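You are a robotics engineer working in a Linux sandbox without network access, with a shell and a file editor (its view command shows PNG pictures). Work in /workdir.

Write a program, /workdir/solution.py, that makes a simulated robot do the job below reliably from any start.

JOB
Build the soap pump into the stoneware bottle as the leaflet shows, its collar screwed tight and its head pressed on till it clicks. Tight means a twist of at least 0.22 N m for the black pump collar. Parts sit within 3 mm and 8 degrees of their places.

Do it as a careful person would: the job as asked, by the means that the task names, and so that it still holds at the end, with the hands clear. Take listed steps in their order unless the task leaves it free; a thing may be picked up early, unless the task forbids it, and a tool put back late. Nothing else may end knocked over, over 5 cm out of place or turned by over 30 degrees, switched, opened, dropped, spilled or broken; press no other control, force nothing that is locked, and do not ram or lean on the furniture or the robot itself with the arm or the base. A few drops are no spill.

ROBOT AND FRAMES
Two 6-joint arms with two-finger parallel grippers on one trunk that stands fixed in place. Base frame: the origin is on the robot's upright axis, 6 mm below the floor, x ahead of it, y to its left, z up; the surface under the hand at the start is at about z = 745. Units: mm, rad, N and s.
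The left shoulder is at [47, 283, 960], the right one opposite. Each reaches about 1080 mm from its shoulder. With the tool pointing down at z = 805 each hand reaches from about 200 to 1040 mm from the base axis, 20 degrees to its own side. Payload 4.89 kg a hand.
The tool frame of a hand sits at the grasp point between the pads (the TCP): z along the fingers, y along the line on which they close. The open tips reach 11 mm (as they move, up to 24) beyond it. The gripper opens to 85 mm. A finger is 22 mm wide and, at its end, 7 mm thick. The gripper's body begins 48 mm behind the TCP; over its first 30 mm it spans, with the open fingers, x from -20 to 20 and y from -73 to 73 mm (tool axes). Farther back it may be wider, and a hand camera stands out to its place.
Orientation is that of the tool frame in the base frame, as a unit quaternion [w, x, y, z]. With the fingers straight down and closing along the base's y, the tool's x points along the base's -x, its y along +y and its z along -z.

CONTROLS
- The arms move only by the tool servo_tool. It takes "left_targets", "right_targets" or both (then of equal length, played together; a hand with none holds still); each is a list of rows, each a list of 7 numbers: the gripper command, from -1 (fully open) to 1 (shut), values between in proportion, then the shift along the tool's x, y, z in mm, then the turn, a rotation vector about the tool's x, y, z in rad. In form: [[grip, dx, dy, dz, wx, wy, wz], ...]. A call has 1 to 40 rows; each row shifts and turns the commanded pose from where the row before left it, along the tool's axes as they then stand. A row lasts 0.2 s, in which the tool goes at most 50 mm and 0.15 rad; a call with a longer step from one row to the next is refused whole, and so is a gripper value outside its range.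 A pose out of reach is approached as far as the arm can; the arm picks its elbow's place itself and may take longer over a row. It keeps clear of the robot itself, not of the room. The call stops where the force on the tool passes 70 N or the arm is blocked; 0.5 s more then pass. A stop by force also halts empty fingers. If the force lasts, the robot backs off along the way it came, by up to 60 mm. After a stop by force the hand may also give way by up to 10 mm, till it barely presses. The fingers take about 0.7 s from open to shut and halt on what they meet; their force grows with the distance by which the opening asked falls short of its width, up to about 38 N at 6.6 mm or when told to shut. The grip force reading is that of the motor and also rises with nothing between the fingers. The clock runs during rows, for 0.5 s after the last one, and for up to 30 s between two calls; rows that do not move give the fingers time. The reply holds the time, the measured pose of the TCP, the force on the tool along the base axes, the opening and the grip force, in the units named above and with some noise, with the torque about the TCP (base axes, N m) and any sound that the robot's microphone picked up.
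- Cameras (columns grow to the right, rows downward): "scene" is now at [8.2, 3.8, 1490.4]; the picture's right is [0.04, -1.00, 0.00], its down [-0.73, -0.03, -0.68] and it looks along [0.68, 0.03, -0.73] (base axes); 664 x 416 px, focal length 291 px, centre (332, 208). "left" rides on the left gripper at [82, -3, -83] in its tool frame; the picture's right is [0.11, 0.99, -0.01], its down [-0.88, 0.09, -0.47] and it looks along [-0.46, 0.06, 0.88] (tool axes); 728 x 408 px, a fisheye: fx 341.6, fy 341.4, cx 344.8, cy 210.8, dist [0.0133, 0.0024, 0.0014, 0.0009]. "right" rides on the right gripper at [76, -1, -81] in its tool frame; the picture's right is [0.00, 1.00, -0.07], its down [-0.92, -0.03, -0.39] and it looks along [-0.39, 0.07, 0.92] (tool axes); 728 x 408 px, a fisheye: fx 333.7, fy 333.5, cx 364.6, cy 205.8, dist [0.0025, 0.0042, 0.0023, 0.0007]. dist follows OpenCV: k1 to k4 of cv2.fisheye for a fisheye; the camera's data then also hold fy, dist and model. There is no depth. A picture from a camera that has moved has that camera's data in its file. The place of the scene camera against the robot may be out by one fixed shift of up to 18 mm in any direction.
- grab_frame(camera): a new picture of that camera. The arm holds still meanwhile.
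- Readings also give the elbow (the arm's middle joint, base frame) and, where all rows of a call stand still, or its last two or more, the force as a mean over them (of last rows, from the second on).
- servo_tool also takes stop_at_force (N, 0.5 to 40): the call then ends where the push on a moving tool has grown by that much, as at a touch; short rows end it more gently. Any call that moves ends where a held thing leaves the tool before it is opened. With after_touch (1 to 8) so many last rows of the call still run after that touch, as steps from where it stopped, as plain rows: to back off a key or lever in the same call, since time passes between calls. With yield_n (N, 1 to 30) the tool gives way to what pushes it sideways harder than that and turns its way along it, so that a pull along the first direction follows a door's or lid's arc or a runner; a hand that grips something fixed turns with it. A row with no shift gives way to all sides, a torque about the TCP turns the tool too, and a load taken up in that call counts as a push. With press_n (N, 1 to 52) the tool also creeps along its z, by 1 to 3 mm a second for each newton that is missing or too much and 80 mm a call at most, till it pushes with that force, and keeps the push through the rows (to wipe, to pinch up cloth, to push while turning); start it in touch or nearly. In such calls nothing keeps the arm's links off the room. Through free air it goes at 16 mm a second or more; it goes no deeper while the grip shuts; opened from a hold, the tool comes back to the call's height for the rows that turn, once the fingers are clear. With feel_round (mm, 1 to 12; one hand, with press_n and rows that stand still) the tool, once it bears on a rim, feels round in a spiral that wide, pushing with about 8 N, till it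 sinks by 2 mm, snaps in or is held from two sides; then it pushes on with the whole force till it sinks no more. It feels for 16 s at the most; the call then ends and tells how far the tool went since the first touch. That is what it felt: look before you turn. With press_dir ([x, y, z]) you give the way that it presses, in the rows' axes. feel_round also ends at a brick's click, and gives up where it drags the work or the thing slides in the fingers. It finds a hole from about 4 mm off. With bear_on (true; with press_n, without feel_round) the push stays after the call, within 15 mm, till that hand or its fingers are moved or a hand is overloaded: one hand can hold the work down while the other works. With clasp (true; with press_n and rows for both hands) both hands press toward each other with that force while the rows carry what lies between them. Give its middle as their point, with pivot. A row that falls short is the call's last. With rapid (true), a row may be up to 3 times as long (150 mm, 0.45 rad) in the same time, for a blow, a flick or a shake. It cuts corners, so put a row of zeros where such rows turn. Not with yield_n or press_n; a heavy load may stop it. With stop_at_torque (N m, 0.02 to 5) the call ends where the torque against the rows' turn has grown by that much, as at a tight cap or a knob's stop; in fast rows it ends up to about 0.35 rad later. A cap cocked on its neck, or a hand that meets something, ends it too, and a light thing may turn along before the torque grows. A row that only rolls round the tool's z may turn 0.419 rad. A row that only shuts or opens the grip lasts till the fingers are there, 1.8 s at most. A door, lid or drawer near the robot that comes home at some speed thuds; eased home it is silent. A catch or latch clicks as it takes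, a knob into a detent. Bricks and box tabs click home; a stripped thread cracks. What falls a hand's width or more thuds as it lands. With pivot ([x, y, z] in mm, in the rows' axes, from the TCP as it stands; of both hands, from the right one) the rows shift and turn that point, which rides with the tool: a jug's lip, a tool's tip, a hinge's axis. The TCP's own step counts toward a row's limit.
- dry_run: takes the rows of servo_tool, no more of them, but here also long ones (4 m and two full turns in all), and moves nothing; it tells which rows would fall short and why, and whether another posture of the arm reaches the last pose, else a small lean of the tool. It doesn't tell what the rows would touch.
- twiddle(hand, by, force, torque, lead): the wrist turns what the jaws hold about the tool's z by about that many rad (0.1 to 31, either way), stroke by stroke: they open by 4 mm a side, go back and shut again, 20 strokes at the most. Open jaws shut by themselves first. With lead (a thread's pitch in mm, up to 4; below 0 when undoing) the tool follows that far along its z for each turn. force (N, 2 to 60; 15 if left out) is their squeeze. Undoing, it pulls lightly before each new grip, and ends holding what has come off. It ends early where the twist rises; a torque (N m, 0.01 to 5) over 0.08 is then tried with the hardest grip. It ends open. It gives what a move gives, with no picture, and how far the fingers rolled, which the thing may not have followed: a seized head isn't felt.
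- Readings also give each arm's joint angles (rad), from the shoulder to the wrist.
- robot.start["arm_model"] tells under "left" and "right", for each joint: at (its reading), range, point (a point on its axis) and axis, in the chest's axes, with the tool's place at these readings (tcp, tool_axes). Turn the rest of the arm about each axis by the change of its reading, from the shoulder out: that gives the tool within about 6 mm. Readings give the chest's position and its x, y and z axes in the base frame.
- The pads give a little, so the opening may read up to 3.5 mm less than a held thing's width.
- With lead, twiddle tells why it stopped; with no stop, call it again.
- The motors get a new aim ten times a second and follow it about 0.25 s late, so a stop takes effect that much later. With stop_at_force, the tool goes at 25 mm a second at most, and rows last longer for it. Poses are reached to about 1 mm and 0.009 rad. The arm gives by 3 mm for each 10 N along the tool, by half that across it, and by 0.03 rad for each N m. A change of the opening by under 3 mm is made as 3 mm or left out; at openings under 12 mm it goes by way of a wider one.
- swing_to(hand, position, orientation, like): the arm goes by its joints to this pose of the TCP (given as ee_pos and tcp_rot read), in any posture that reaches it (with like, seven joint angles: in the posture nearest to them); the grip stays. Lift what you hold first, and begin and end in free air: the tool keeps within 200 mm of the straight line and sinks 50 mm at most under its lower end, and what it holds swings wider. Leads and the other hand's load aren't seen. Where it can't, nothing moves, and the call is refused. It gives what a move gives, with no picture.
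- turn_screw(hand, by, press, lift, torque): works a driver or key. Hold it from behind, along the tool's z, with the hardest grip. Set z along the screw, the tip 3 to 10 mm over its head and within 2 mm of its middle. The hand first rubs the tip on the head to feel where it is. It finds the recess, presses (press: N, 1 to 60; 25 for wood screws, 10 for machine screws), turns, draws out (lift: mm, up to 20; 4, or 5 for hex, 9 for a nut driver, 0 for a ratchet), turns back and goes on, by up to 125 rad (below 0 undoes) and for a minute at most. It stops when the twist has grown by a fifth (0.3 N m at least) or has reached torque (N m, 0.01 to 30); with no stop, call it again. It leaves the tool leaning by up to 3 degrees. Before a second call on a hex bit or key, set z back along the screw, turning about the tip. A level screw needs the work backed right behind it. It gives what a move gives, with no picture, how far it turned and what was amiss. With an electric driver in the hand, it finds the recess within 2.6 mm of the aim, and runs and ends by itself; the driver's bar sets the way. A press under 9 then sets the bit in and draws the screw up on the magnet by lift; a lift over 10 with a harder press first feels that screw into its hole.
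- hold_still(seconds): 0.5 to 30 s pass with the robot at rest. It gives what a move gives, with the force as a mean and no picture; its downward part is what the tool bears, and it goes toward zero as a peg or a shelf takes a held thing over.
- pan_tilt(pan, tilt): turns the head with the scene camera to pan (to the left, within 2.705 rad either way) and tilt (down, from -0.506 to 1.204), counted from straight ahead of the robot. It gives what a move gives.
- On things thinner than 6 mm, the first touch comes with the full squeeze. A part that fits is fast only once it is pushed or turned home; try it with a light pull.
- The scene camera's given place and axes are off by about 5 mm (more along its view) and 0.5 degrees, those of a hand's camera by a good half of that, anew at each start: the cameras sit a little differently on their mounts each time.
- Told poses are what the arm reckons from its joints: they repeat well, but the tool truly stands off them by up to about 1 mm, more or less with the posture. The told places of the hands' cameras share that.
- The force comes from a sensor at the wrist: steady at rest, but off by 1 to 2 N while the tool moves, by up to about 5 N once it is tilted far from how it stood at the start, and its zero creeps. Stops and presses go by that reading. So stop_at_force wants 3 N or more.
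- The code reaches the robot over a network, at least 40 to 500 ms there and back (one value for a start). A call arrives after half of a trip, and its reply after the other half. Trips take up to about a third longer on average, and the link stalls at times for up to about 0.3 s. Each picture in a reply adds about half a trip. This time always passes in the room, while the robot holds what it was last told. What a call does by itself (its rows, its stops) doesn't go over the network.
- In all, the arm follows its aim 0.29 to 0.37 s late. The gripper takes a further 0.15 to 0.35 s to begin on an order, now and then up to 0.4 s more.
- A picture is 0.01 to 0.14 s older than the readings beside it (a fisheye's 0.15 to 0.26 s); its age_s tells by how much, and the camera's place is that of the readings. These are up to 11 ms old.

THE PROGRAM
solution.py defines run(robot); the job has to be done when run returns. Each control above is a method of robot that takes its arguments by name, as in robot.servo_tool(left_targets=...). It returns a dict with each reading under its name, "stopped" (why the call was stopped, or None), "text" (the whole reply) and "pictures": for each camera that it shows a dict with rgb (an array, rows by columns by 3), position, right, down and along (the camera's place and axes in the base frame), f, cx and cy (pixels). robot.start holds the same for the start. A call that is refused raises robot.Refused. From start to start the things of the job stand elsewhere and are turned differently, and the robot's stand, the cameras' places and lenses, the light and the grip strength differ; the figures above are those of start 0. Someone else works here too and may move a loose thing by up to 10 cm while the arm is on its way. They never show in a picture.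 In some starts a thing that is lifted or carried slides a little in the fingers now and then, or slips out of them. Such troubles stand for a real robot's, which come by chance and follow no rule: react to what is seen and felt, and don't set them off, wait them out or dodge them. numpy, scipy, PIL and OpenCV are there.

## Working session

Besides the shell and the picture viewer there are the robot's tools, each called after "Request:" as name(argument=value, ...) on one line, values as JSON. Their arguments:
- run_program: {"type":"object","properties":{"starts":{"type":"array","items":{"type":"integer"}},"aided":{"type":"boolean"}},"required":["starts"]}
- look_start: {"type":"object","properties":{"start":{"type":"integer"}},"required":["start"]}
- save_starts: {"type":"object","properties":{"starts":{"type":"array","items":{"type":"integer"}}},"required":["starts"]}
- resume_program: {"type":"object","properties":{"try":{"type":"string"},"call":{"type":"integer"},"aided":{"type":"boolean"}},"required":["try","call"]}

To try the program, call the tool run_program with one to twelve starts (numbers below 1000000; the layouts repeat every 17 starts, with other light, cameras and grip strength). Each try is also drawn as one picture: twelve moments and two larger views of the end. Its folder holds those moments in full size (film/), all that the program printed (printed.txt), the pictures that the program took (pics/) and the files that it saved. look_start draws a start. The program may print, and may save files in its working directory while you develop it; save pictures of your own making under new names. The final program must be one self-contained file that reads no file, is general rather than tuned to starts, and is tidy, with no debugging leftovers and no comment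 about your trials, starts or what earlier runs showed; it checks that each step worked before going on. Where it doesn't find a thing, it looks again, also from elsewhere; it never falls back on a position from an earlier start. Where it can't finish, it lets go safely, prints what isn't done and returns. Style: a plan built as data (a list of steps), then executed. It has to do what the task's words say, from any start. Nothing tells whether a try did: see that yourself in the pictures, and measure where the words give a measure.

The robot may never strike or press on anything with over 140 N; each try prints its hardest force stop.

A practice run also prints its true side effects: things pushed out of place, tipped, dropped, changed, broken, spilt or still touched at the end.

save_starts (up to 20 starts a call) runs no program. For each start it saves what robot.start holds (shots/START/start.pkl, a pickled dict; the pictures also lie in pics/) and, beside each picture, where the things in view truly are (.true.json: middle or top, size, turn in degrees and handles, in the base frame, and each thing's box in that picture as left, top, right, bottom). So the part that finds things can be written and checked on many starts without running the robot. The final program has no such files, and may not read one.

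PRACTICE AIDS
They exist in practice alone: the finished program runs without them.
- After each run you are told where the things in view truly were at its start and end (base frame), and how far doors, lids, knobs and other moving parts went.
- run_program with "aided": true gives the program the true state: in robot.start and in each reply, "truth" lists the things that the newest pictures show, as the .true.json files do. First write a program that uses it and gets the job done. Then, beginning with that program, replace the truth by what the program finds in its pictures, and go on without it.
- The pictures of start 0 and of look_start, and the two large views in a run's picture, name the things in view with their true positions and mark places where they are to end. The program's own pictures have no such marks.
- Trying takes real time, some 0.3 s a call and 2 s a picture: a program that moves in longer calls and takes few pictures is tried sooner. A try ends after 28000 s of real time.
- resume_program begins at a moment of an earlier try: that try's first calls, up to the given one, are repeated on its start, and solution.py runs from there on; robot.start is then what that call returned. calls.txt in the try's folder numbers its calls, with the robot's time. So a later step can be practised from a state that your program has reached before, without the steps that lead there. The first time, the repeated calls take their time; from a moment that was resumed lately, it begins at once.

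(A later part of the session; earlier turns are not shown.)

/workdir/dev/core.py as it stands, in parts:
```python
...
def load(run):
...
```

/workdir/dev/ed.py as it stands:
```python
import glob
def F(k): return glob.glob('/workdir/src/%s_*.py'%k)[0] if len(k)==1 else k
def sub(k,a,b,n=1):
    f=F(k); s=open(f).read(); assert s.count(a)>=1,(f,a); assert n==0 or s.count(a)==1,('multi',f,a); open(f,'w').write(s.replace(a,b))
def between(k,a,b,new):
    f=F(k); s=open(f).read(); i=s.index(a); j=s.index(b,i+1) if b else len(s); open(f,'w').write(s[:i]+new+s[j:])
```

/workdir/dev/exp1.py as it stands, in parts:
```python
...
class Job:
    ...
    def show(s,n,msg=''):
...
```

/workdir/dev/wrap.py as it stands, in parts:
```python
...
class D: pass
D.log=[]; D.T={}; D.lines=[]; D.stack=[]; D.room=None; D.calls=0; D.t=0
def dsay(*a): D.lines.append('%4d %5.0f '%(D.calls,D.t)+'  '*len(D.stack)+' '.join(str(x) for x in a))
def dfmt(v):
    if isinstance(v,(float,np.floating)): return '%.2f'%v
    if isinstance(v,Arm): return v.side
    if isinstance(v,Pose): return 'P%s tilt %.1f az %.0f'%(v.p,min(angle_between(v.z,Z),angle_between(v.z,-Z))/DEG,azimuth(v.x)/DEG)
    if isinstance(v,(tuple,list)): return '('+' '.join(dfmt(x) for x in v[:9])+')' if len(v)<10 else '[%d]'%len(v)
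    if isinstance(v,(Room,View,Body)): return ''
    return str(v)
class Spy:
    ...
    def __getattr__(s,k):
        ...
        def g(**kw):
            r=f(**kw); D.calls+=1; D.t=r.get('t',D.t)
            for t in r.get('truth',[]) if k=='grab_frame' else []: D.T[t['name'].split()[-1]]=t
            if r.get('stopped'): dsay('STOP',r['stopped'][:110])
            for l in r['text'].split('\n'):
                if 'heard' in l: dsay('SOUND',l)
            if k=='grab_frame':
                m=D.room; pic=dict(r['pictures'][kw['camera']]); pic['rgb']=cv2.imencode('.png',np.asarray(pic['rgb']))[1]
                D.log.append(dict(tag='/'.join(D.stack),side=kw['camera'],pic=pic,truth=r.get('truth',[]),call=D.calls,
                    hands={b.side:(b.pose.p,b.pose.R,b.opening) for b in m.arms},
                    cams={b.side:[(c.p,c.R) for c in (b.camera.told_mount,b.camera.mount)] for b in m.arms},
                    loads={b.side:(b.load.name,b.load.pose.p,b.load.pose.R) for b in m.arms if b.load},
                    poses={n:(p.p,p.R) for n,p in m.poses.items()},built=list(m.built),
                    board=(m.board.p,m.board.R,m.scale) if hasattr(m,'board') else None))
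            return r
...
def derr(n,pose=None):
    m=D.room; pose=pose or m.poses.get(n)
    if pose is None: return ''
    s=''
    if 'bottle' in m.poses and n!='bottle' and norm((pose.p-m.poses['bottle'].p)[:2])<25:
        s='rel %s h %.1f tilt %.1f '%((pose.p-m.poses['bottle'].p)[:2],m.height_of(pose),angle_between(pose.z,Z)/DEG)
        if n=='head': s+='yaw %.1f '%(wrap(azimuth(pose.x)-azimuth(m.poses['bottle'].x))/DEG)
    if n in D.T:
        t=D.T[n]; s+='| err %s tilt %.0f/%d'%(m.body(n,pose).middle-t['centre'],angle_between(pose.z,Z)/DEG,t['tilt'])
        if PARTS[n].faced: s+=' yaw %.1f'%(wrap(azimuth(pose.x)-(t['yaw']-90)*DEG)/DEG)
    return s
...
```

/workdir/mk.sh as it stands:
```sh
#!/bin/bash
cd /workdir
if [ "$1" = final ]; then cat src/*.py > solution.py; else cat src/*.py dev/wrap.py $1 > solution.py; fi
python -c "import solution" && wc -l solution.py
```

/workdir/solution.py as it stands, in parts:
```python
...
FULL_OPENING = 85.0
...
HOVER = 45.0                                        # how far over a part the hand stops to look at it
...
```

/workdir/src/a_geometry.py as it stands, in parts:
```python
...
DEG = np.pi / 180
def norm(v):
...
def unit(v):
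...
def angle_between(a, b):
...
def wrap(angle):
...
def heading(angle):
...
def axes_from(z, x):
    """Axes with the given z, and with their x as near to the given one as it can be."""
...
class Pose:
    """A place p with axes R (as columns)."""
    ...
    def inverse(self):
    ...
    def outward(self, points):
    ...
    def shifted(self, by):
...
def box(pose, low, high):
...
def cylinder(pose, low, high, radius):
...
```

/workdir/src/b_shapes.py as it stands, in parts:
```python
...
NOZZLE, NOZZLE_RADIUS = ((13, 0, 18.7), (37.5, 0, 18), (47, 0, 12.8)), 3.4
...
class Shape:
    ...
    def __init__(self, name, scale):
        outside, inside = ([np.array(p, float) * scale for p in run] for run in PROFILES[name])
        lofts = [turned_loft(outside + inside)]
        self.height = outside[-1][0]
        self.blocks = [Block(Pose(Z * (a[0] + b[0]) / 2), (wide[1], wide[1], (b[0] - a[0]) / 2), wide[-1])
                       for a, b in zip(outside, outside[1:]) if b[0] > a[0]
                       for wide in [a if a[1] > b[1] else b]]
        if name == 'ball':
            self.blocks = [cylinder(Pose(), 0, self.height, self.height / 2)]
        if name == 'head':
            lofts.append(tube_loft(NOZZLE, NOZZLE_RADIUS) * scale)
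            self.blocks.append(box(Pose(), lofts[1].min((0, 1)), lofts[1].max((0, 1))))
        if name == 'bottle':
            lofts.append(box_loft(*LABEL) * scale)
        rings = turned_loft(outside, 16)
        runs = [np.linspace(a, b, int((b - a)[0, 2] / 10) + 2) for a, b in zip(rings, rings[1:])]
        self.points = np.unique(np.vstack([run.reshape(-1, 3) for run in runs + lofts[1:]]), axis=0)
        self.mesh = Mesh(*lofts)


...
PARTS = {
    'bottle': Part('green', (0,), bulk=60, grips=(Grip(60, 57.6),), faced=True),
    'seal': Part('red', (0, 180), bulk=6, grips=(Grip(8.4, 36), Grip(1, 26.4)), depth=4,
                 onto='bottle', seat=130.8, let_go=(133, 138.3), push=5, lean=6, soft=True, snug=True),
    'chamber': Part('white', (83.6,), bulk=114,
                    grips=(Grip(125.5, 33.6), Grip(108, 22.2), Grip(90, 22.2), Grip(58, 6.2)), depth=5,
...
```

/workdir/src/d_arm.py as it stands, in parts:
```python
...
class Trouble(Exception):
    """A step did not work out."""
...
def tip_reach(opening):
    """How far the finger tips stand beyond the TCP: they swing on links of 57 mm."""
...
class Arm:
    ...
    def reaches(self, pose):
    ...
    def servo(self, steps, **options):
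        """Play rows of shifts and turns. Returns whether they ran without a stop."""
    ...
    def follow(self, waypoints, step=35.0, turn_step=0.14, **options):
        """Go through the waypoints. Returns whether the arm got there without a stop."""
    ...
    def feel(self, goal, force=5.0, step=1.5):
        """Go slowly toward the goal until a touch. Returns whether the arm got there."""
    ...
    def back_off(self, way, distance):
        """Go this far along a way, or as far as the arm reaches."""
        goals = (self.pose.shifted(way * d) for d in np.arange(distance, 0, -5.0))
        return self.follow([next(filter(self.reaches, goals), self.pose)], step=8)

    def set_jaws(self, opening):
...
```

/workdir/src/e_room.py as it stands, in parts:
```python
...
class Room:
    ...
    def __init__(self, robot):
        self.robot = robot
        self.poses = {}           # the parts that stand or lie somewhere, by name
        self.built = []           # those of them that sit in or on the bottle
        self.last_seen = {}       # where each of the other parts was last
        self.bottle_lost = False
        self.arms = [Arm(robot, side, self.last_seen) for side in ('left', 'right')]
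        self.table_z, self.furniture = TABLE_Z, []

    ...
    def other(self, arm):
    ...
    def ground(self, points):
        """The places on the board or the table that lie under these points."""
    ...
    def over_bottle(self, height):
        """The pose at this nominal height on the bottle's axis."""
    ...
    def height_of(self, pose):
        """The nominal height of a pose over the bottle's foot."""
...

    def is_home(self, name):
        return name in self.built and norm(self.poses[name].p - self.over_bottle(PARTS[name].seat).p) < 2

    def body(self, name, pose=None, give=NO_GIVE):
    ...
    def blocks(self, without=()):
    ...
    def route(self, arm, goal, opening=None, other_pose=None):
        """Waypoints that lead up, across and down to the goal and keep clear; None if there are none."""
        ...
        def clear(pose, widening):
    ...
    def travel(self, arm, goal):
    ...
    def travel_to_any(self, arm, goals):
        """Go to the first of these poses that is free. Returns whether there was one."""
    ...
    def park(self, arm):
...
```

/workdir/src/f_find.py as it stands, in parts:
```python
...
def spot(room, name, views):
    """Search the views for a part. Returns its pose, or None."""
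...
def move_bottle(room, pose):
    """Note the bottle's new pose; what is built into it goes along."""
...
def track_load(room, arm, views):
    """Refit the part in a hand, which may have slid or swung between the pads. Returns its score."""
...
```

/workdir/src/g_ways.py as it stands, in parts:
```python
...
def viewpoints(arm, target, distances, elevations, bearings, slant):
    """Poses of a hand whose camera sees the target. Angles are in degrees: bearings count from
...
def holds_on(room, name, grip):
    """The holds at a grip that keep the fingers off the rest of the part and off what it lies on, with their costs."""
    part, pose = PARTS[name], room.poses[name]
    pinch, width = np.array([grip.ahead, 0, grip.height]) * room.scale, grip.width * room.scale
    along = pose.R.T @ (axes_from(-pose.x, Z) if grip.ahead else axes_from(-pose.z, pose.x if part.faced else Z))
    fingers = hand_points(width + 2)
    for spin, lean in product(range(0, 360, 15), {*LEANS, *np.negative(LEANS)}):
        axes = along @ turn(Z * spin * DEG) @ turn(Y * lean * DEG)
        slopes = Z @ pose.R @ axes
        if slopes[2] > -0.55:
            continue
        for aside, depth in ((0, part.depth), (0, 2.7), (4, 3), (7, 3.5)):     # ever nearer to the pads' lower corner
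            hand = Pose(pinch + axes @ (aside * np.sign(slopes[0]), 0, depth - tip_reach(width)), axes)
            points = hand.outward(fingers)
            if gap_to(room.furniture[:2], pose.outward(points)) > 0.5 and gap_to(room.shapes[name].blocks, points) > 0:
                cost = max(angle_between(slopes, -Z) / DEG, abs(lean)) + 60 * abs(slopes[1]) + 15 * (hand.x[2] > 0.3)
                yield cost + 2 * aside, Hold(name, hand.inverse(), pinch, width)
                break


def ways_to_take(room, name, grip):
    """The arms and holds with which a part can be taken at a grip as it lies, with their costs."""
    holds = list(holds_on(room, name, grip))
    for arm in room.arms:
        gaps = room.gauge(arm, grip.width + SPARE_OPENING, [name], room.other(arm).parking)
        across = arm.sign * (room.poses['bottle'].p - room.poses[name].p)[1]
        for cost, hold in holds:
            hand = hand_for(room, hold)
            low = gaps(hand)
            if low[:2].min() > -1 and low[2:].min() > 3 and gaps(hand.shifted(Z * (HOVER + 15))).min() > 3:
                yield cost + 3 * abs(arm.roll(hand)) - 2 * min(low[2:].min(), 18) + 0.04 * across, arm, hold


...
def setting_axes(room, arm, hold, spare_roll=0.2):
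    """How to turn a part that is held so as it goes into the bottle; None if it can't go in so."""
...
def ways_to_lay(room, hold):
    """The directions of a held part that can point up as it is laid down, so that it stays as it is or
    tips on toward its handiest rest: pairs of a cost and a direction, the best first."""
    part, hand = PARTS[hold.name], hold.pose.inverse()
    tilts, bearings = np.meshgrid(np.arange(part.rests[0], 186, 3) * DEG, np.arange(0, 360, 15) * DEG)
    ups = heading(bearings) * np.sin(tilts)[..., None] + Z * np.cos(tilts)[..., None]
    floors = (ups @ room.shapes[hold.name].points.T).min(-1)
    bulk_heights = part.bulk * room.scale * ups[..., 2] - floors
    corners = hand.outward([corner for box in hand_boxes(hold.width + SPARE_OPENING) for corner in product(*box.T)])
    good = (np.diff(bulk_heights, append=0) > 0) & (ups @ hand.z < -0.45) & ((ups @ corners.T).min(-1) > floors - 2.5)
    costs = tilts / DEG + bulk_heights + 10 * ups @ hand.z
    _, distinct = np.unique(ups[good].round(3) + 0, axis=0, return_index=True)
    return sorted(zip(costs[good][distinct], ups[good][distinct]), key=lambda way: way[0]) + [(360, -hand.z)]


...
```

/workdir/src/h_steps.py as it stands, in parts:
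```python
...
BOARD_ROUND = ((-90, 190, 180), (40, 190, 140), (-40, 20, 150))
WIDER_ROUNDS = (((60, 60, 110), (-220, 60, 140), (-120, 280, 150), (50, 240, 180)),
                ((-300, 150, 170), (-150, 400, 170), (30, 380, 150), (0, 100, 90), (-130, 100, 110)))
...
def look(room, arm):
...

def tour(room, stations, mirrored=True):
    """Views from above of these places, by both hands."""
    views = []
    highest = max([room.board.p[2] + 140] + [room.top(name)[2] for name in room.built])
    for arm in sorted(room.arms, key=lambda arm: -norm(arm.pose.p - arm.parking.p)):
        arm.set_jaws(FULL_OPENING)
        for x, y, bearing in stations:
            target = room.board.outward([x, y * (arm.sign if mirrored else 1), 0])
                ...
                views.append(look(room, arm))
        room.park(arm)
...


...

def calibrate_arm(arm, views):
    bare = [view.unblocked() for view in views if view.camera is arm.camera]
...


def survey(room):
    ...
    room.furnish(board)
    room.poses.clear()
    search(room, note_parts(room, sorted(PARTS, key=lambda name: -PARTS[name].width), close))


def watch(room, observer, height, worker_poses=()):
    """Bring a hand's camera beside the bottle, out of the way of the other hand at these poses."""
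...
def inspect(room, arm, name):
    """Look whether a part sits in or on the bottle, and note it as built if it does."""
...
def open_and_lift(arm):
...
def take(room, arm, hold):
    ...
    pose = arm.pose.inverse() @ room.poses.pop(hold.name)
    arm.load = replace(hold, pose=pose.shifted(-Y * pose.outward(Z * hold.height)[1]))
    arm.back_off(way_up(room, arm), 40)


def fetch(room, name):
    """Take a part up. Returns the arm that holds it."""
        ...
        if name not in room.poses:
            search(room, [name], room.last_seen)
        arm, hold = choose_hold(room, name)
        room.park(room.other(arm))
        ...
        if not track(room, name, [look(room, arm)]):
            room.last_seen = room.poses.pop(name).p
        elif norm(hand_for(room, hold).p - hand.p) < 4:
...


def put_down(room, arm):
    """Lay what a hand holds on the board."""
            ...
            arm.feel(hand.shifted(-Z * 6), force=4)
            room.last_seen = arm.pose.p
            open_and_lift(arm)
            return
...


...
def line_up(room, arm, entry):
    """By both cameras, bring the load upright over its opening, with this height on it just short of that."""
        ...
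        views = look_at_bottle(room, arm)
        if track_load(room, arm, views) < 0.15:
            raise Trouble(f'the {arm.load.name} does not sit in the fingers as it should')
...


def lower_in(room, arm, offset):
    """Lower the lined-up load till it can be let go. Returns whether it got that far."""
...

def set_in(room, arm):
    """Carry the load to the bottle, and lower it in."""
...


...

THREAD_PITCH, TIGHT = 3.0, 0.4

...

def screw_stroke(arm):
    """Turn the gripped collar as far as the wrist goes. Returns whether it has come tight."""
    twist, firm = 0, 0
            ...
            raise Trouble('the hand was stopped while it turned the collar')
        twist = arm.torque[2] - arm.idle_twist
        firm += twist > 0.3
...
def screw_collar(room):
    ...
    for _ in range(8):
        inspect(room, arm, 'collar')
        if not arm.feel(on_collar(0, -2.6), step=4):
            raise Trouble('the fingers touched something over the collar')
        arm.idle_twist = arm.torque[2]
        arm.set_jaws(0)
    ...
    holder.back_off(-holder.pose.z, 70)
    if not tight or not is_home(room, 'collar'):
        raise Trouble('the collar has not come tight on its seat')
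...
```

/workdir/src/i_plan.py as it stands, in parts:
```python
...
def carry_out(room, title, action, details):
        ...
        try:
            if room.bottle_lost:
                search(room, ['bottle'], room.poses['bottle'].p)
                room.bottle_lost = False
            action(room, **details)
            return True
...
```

```bash
cd /workdir/dev && cat /tmp/a.txt; cat > e4.py <<'E'
from ed import *
sub('b','''            self.blocks.append(box(Pose(), lofts[1].min((0, 1)), lofts[1].max((0, 1))))
''','''            bends = np.array(NOZZLE) * scale
            self.blocks += [cylinder(Pose(a, axes_from(b - a, Y)), 0, norm(b - a), NOZZLE_RADIUS * scale)
                            for a, b in zip(bends, bends[1:])]
''')
sub('g','''        for aside, depth in ((0, part.depth), (0, 2.7), (4, 3), (7, 3.5)):     # ever nearer to the pads' lower corner
''','''        for aside, depth in ((0, part.depth), (0, 2.7), (4, 3), (7, 3.5), (-7, 3.5)):     # the pinch's place on the pads
''')
sub('g',"cost + 2 * aside,","cost + 2 * abs(aside),")
sub('g',"costs = tilts / DEG + bulk_heights","costs = 2 * tilts / DEG + bulk_heights")
sub('g',"[(360, -hand.z)]","[(720, -hand.z)]")
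# ---- steps
between('h','def tour(','def calibrate_arm','''def tour(room, stations, distances=(320, 360, 400), elevations=(65, 55, 75, 45)):
    """Views by both hands. For an arm, stations gives the places to look at, each with a bearing."""
    views = []
    for arm in sorted(room.arms, key=lambda arm: -norm(arm.pose.p - arm.parking.p)):
        arm.set_jaws(FULL_OPENING)
        for target, bearing in stations(arm):
            poses = viewpoints(arm, target, distances, elevations, (bearing, 180), 15)
            if room.travel_to_any(arm, (pose for pose in poses if pose.p[2] > room.safe_height())):
                views.append(look(room, arm))
        room.park(arm)
    return views


def tour_board(room, spots):
    return tour(room, lambda arm: [(room.board.outward([x, y * arm.sign, 0]), bearing) for x, y, bearing in spots])


def tour_round(room, place, **manner):
    return tour(room, lambda arm: [(room.ground(place), bearing) for bearing in (165, 115)], **manner)


def note_parts(room, names, views):
    """Note where the views show these parts. Returns the ones that they don't show."""
    missing = []
    for name in names:
        pose = spot(room, name, views)
        if pose is None:
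            missing.append(name)
        elif name == 'bottle':
            move_bottle(room, pose)
            room.bottle_lost = False
        else:
            room.poses[name] = pose
    return missing


def search(room, names, near=None):
    """Look for parts from ever more places, first round the one where they are thought to be."""
    if near is not None:
        names = note_parts(room, names, tour_round(room, near))
    for spots in (WIDER_ROUNDS[0], BOARD_ROUND, WIDER_ROUNDS[1]):
        if names:
            names = note_parts(room, names, tour_board(room, spots))
    if names:
        raise Trouble('not found: the ' + ', the '.join(names))


def find_again(room, name):
    """Search for a part that has gone from its place, then look closely at how it lies."""
    search(room, [name], room.last_seen[name])
    room.last_seen[name] = room.body(name).middle
    if note_parts(room, [name], tour_round(room, room.last_seen[name], distances=(230, 270, 320), elevations=(50, 65))):
        del room.poses[name]
        raise Trouble(f'from close by, what looked like the {name} does not')


''')
sub('e','''    def is_home(''','''    def safe_height(self):
        """A height at which a hand passes over whatever may stand on the table unseen."""
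        return self.board.p[2] + (185 + 45 * bool(self.built) if self.bottle_lost else 95)

    def is_home(''')
sub('e',"self.bottle_lost = False","self.bottle_lost = True   # its place has to be found before anything else")
sub('h',"    room.poses.clear()\n","")
sub('h','''    for arm in room.arms:
        arm.set_jaws(FULL_OPENING)
    pictures =''','''    room.poses.clear()
    room.bottle_lost = True
    for arm in room.arms:
        arm.set_jaws(FULL_OPENING)
    pictures =''')
sub('i','''            if room.bottle_lost:
                search(room, ['bottle'], room.poses['bottle'].p)
                room.bottle_lost = False
''','''            if room.bottle_lost and 'bottle' in room.poses:
                search(room, ['bottle'], room.poses['bottle'].p)
''')
sub('h',"pose.outward(Z * hold.height)[1]","pose.outward(hold.pinch)[1]")
sub('h',"            search(room, [name], room.last_seen)\n","            find_again(room, name)\n")
sub('h',"room.last_seen = room.poses.pop(name).p","room.last_seen[name] = room.poses.pop(name).p")
sub('h',"            room.last_seen = arm.pose.p\n","")
sub('h',"if track_load(room, arm, views) < 0.15:","if not PARTS[arm.load.name].shiny and track_load(room, arm, views) < 0.15:")
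between('h','def set_in(','THREAD_PITCH','''def set_in(room, arm, axes):
    """Carry the load to the bottle, turned so, and lower it in."""
    name, hold = arm.load.name, arm.load.pose.inverse()
    part = PARTS[name]
    top = room.top(part.onto)
    room.travel(arm, Pose(top + Z * 16, axes) @ hold)
    watch(room, room.other(arm), room.height_of(Pose(top)) + 15, [Pose(room.over_bottle(part.let_go[0]).p, axes) @ hold])
    for entry in part.entries[:-1]:
        line_up(room, arm, entry)
    for along, across in TRIAL_OFFSETS:
        line_up(room, arm, part.entries[-1])
        lined_up = arm.pose
        if lower_in(room, arm, along * unit(np.cross(arm.pose.y, Z)) + across * arm.pose.y):
            return
        arm.follow([arm.pose.shifted(Z * (lined_up.p - arm.pose.p))], step=3)
    raise Trouble(f'the {name} does not go in')


def install(room, name):
    """Take a part, if need be lay it down the right way up and take it anew, and set it into its place."""
    if name in room.built or name not in room.poses and room.is_over_bottle(room.last_seen[name]) and check_bottle_for(room, name):
        return
    for _ in range(5):
        arm = fetch(room, name)
        axes = setting_axes(room, arm, arm.load, spare_roll=0.1)
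        if axes is None:
            put_down(room, arm)
            continue
        arm.clicked = False
        set_in(room, arm, axes)
        open_and_lift(arm)
        if inspect(room, arm, name):
            return
        raise Trouble(f'the {name} is not on the bottle')
    raise Trouble(f'the {name} does not come to lie so that it can be set in')


def hover(room, opening):
    """Bring the nearer hand over what is built, and the other beside it to watch. Returns the first."""
    top = room.over_bottle(max(room.height_of(Pose(room.top(name))) for name in ['bottle', *room.built])).p
    for arm in sorted(room.arms, key=lambda arm: norm(arm.pose.p - top)):
        hand = Pose(top + Z * tip_reach(0), axes_from(-Z, heading(arm.sign * 115 * DEG)))
        if arm.reaches(hand.shifted(Z * HOVER)):
            if room.route(arm, hand.shifted(Z * HOVER)) is None:
                room.park(room.other(arm))
            room.travel(arm, hand.shifted(Z * HOVER))
            arm.set_jaws(opening)
            watch(room, room.other(arm), room.height_of(Pose(top)), [hand.shifted(-Z * 15)])
            return arm
    raise Trouble('no hand reaches over the bottle')


def check_bottle_for(room, name):
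    return inspect(room, hover(room, 60), name)


def press_home(room, name, opening, forces):
    """Press on a part's top with the finger tips, unless it is home already."""
    if room.is_home(name):
        return
    arm = hover(room, opening)
    top = room.over_bottle(room.height_of(Pose(room.top(name)))).p
    hand = Pose(top + Z * tip_reach(opening), arm.pose.R)
    if arm.feel(hand.shifted(Z * 4), step=4):
        arm.feel(hand.shifted(-Z * 10))
    arm.clicked = False
    for force in forces:
        arm.servo(np.zeros((8, 6)), press_n=force)
        if arm.clicked:
            break
    arm.back_off(Z, HOVER)
    arm.set_jaws(60)
    if not inspect(room, arm, name) or not room.is_home(name):
        raise Trouble(f'the {name} is not home')


''')
sub('h',"THREAD_PITCH, TIGHT = 3.0, 0.4","TIGHT = 0.4       # N m")
sub('h',"not is_home(room, 'collar')","not room.is_home('collar')")
sub('e','''    def is_home(''','''    def is_over_bottle(self, place):
        return norm((place - self.poses['bottle'].p)[:2]) < 25

    def is_home(''')
sub('h','''    if pose is None:
        raise Trouble(f'the {name} is not on the bottle')
    room.poses[name] = pose
    if name not in room.built:
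        room.built.append(name)
''','''    if pose:
        room.poses[name] = pose
        room.built += [name] * (name not in room.built)
    return bool(pose)
''')
sub('h','''        inspect(room, arm, 'collar')
        if not arm.feel''','''        if not inspect(room, arm, 'collar'):
            raise Trouble('the collar is not on the bottle')
        if not arm.feel''')
sub('h',"def screw_stroke(arm):","def screw_stroke(arm, idle_twist):")
sub('h',"- arm.idle_twist","- idle_twist")
sub('h',"arm.idle_twist = ","idle_twist = ")
sub('h',"screw_stroke(arm)\n","screw_stroke(arm, idle_twist)\n")
sub('d','''        return self.follow([next(filter(self.reaches, goals), self.pose)], step=8)
''','''        goal = next(filter(self.reaches, goals), self.pose)
        if not any(self.follow([goal], step=8) for _ in range(2)):      # leaving a touch may end the first call
            raise Trouble(f'the {self.side} hand is held back')
''')
sub('/workdir/dev/wrap.py',"D.lines.append('%4d %5.0f '%(D.calls,D.t)","D.lines.append('%4d %4.0f %4.0f '%(D.calls,D.t,_time.time()-D.t0)")
sub('/workdir/dev/wrap.py',"D.calls=0;","D.calls=0; D.t0=_time.time();")
sub('/workdir/dev/wrap.py',"    if isinstance(v,(Room,View,Body)): return ''","    if isinstance(v,(Room,View,Body)) or np.ndim(v)==2: return ''\n    if isinstance(v,Hold): return '%s w%.0f lean %.0f pad %s'%(v.name,v.width,angle_between(v.pose.z,-Z)/DEG,v.pose.outward(v.pinch)-Z*tip_reach(v.width))")
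sub('/workdir/dev/wrap.py',"dsay('STOP',r['stopped'][:110])","dsay('STOP',re.sub('the force on the tool changed.*','force',r['stopped'][15:]).split(';')[0][:90],[(a.side,a.pose.p) for a in D.room.arms if a.load] if 'left the' in r['stopped'] else '')")
E
python e4.py && cd .. && ./mk.sh && cat > dev/tr.sh <<'E'
#!/bin/bash
grep -v 'try_at\|calibrate\|track_bottle' /workdir/runs/$1/trace.txt | grep -v ' \(fetch\|set_in\|inspect\) \|lower_in [a-z]* \[[^#]*$\|take [^#]*$' | sed 's/  */ /g' | cut -c1-${2:-160}
E
chmod +x dev/tr.sh; cat /tmp/a.txt
```

```text
0 seal:l0/0 chamber:l29/55 w6,a4 >84 l42/42 ball:l0/0 spring:r0/0 piston:l0/0 collar:r0/0 sleeve:r0/0 head:r0/0 15s
1 seal:l0/0 chamber:l44/42 ball:l0/0 spring:r0/0 piston:r0/0 collar:r0/0 sleeve:r0/0 head:r0/0 15s
2 seal:r0/0 chamber:r42/42 ball:l0/0 spring:r0/0 piston:l0/0 collar:r0/0 sleeve:r0/0 head:r0/0 15s
3 seal:r0/0 chamber:l20/70 ball:l0/0 spring:r12/12 piston:r0/0 collar:r0/0 sleeve:l0/0 head:r0/0 11s
4 seal:l0/0 chamber:l29/55 ball:l0/0 spring:r0/0 piston:l12/12 collar:l6/6 sleeve:l0/0 head:r6/-6 15s
5 seal:r0/0 chamber:l32/55 ball:l0/0 spring:r0/0 piston:l0/0 collar:r0/0 sleeve:r0/0 head:r0/0 14s
6 seal:l20/20 w36,a0 >0 l0/0 chamber:l12/96 w6,a0 >84 l42/42 ball:l0/0 spring:r0/0 piston:l0/0 collar:r0/0 sleeve:r0/0 head:r0/0 18s
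7 seal:l0/0 chamber:r42/42 ball:l0/0 spring:l0/0 piston:l0/0 collar:r0/0 sleeve:r0/0 head:r0/0 11s
8 seal:l6/6 chamber:r32/55 ball:l0/0 spring:r0/0 piston:r12/12 collar:l0/0 sleeve:r0/0 head:r6/6 14s
9 seal:l0/0 chamber:l42/-42 ball:l0/0 spring:l0/0 piston:r0/0 collar:r0/0 sleeve:r0/0 head:r20/20 13s
10 seal:l0/0 chamber:l0/84 ball:l0/0 spring:l6/6 piston:l0/0 collar:r0/0 sleeve:r0/0 head:l12/12 12s
11 seal:l6/6 chamber:l42/42 ball:l0/0 spring:r0/0 piston:r0/0 collar:l0/0 sleeve:r0/0 head:r0/0 14s
12 seal:r0/0 chamber:r42/42 ball:l0/0 spring:l0/0 piston:r6/6 collar:r0/0 sleeve:r0/0 head:r12/12 11s
13 seal:l6/-6 chamber:r0/84 w20,a0 >84 l42/42 ball:l0/0 spring:r0/0 piston:l0/0 collar:r0/0 sleeve:r0/0 head:r0/0 13s
14 seal:l6/6 chamber:l29/55 ball:l0/0 spring:r0/0 piston:r0/0 collar:l0/0 sleeve:r0/0 head:r0/0 14s
15 seal:l0/0 chamber:l14/70 ball:l0/0 spring:l0/0 piston:l6/-6 collar:r0/0 sleeve:r0/0 head:r0/0 12s
16 seal:r0/0 chamber:r30/84 ball:l0/0 spring:l0/0 piston:r12/-12 collar:r0/0 sleeve:r0/0 head:r0/0 12s
1870 solution.py
0 seal:l0/0 chamber:l29/55 w6,a4 >84 l42/42 ball:l0/0 spring:r0/0 piston:l0/0 collar:r0/0 sleeve:r0/0 head:r0/0 15s
1 seal:l0/0 chamber:l44/42 ball:l0/0 spring:r0/0 piston:r0/0 collar:r0/0 sleeve:r0/0 head:r0/0 15s
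2 seal:r0/0 chamber:r42/42 ball:l0/0 spring:r0/0 piston:l0/0 collar:r0/0 sleeve:r0/0 head:r0/0 15s
3 seal:r0/0 chamber:l20/70 ball:l0/0 spring:r12/12 piston:r0/0 collar:r0/0 sleeve:l0/0 head:r0/0 11s
4 seal:l0/0 chamber:l29/55 ball:l0/0 spring:r0/0 piston:l12/12 collar:l6/6 sleeve:l0/0 head:r6/-6 15s
5 seal:r0/0 chamber:l32/55 ball:l0/0 spring:r0/0 piston:l0/0 collar:r0/0 sleeve:r0/0 head:r0/0 14s
6 seal:l20/20 w36,a0 >0 l0/0 chamber:l12/96 w6,a0 >84 l42/42 ball:l0/0 spring:r0/0 piston:l0/0 collar:r0/0 sleeve:r0/0 head:r0/0 18s
7 seal:l0/0 chamber:r42/42 ball:l0/0 spring:l0/0 piston:l0/0 collar:r0/0 sleeve:r0/0 head:r0/0 11s
8 seal:l6/6 chamber:r32/55 ball:l0/0 spring:r0/0 piston:r12/12 collar:l0/0 sleeve:r0/0 head:r6/6 14s
9 seal:l0/0 chamber:l42/-42 ball:l0/0 spring:l0/0 piston:r0/0 collar:r0/0 sleeve:r0/0 head:r20/20 13s
10 seal:l0/0 chamber:l0/84 ball:l0/0 spring:l6/6 piston:l0/0 collar:r0/0 sleeve:r0/0 head:l12/12 12s
11 seal:l6/6 chamber:l42/42 ball:l0/0 spring:r0/0 piston:r0/0 collar:l0/0 sleeve:r0/0 head:r0/0 14s
12 seal:r0/0 chamber:r42/42 ball:l0/0 spring:l0/0 piston:r6/6 collar:r0/0 sleeve:r0/0 head:r12/12 11s
13 seal:l6/-6 chamber:r0/84 w20,a0 >84 l42/42 ball:l0/0 spring:r0/0 piston:l0/0 collar:r0/0 sleeve:r0/0 head:r0/0 13s
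14 seal:l6/6 chamber:l29/55 ball:l0/0 spring:r0/0 piston:r0/0 collar:l0/0 sleeve:r0/0 head:r0/0 14s
15 seal:l0/0 chamber:l14/70 ball:l0/0 spring:l0/0 piston:l6/-6 collar:r0/0 sleeve:r0/0 head:r0/0 12s
16 seal:r0/0 chamber:r30/84 ball:l0/0 spring:l0/0 piston:r12/-12 collar:r0/0 sleeve:r0/0 head:r0/0 12s
```

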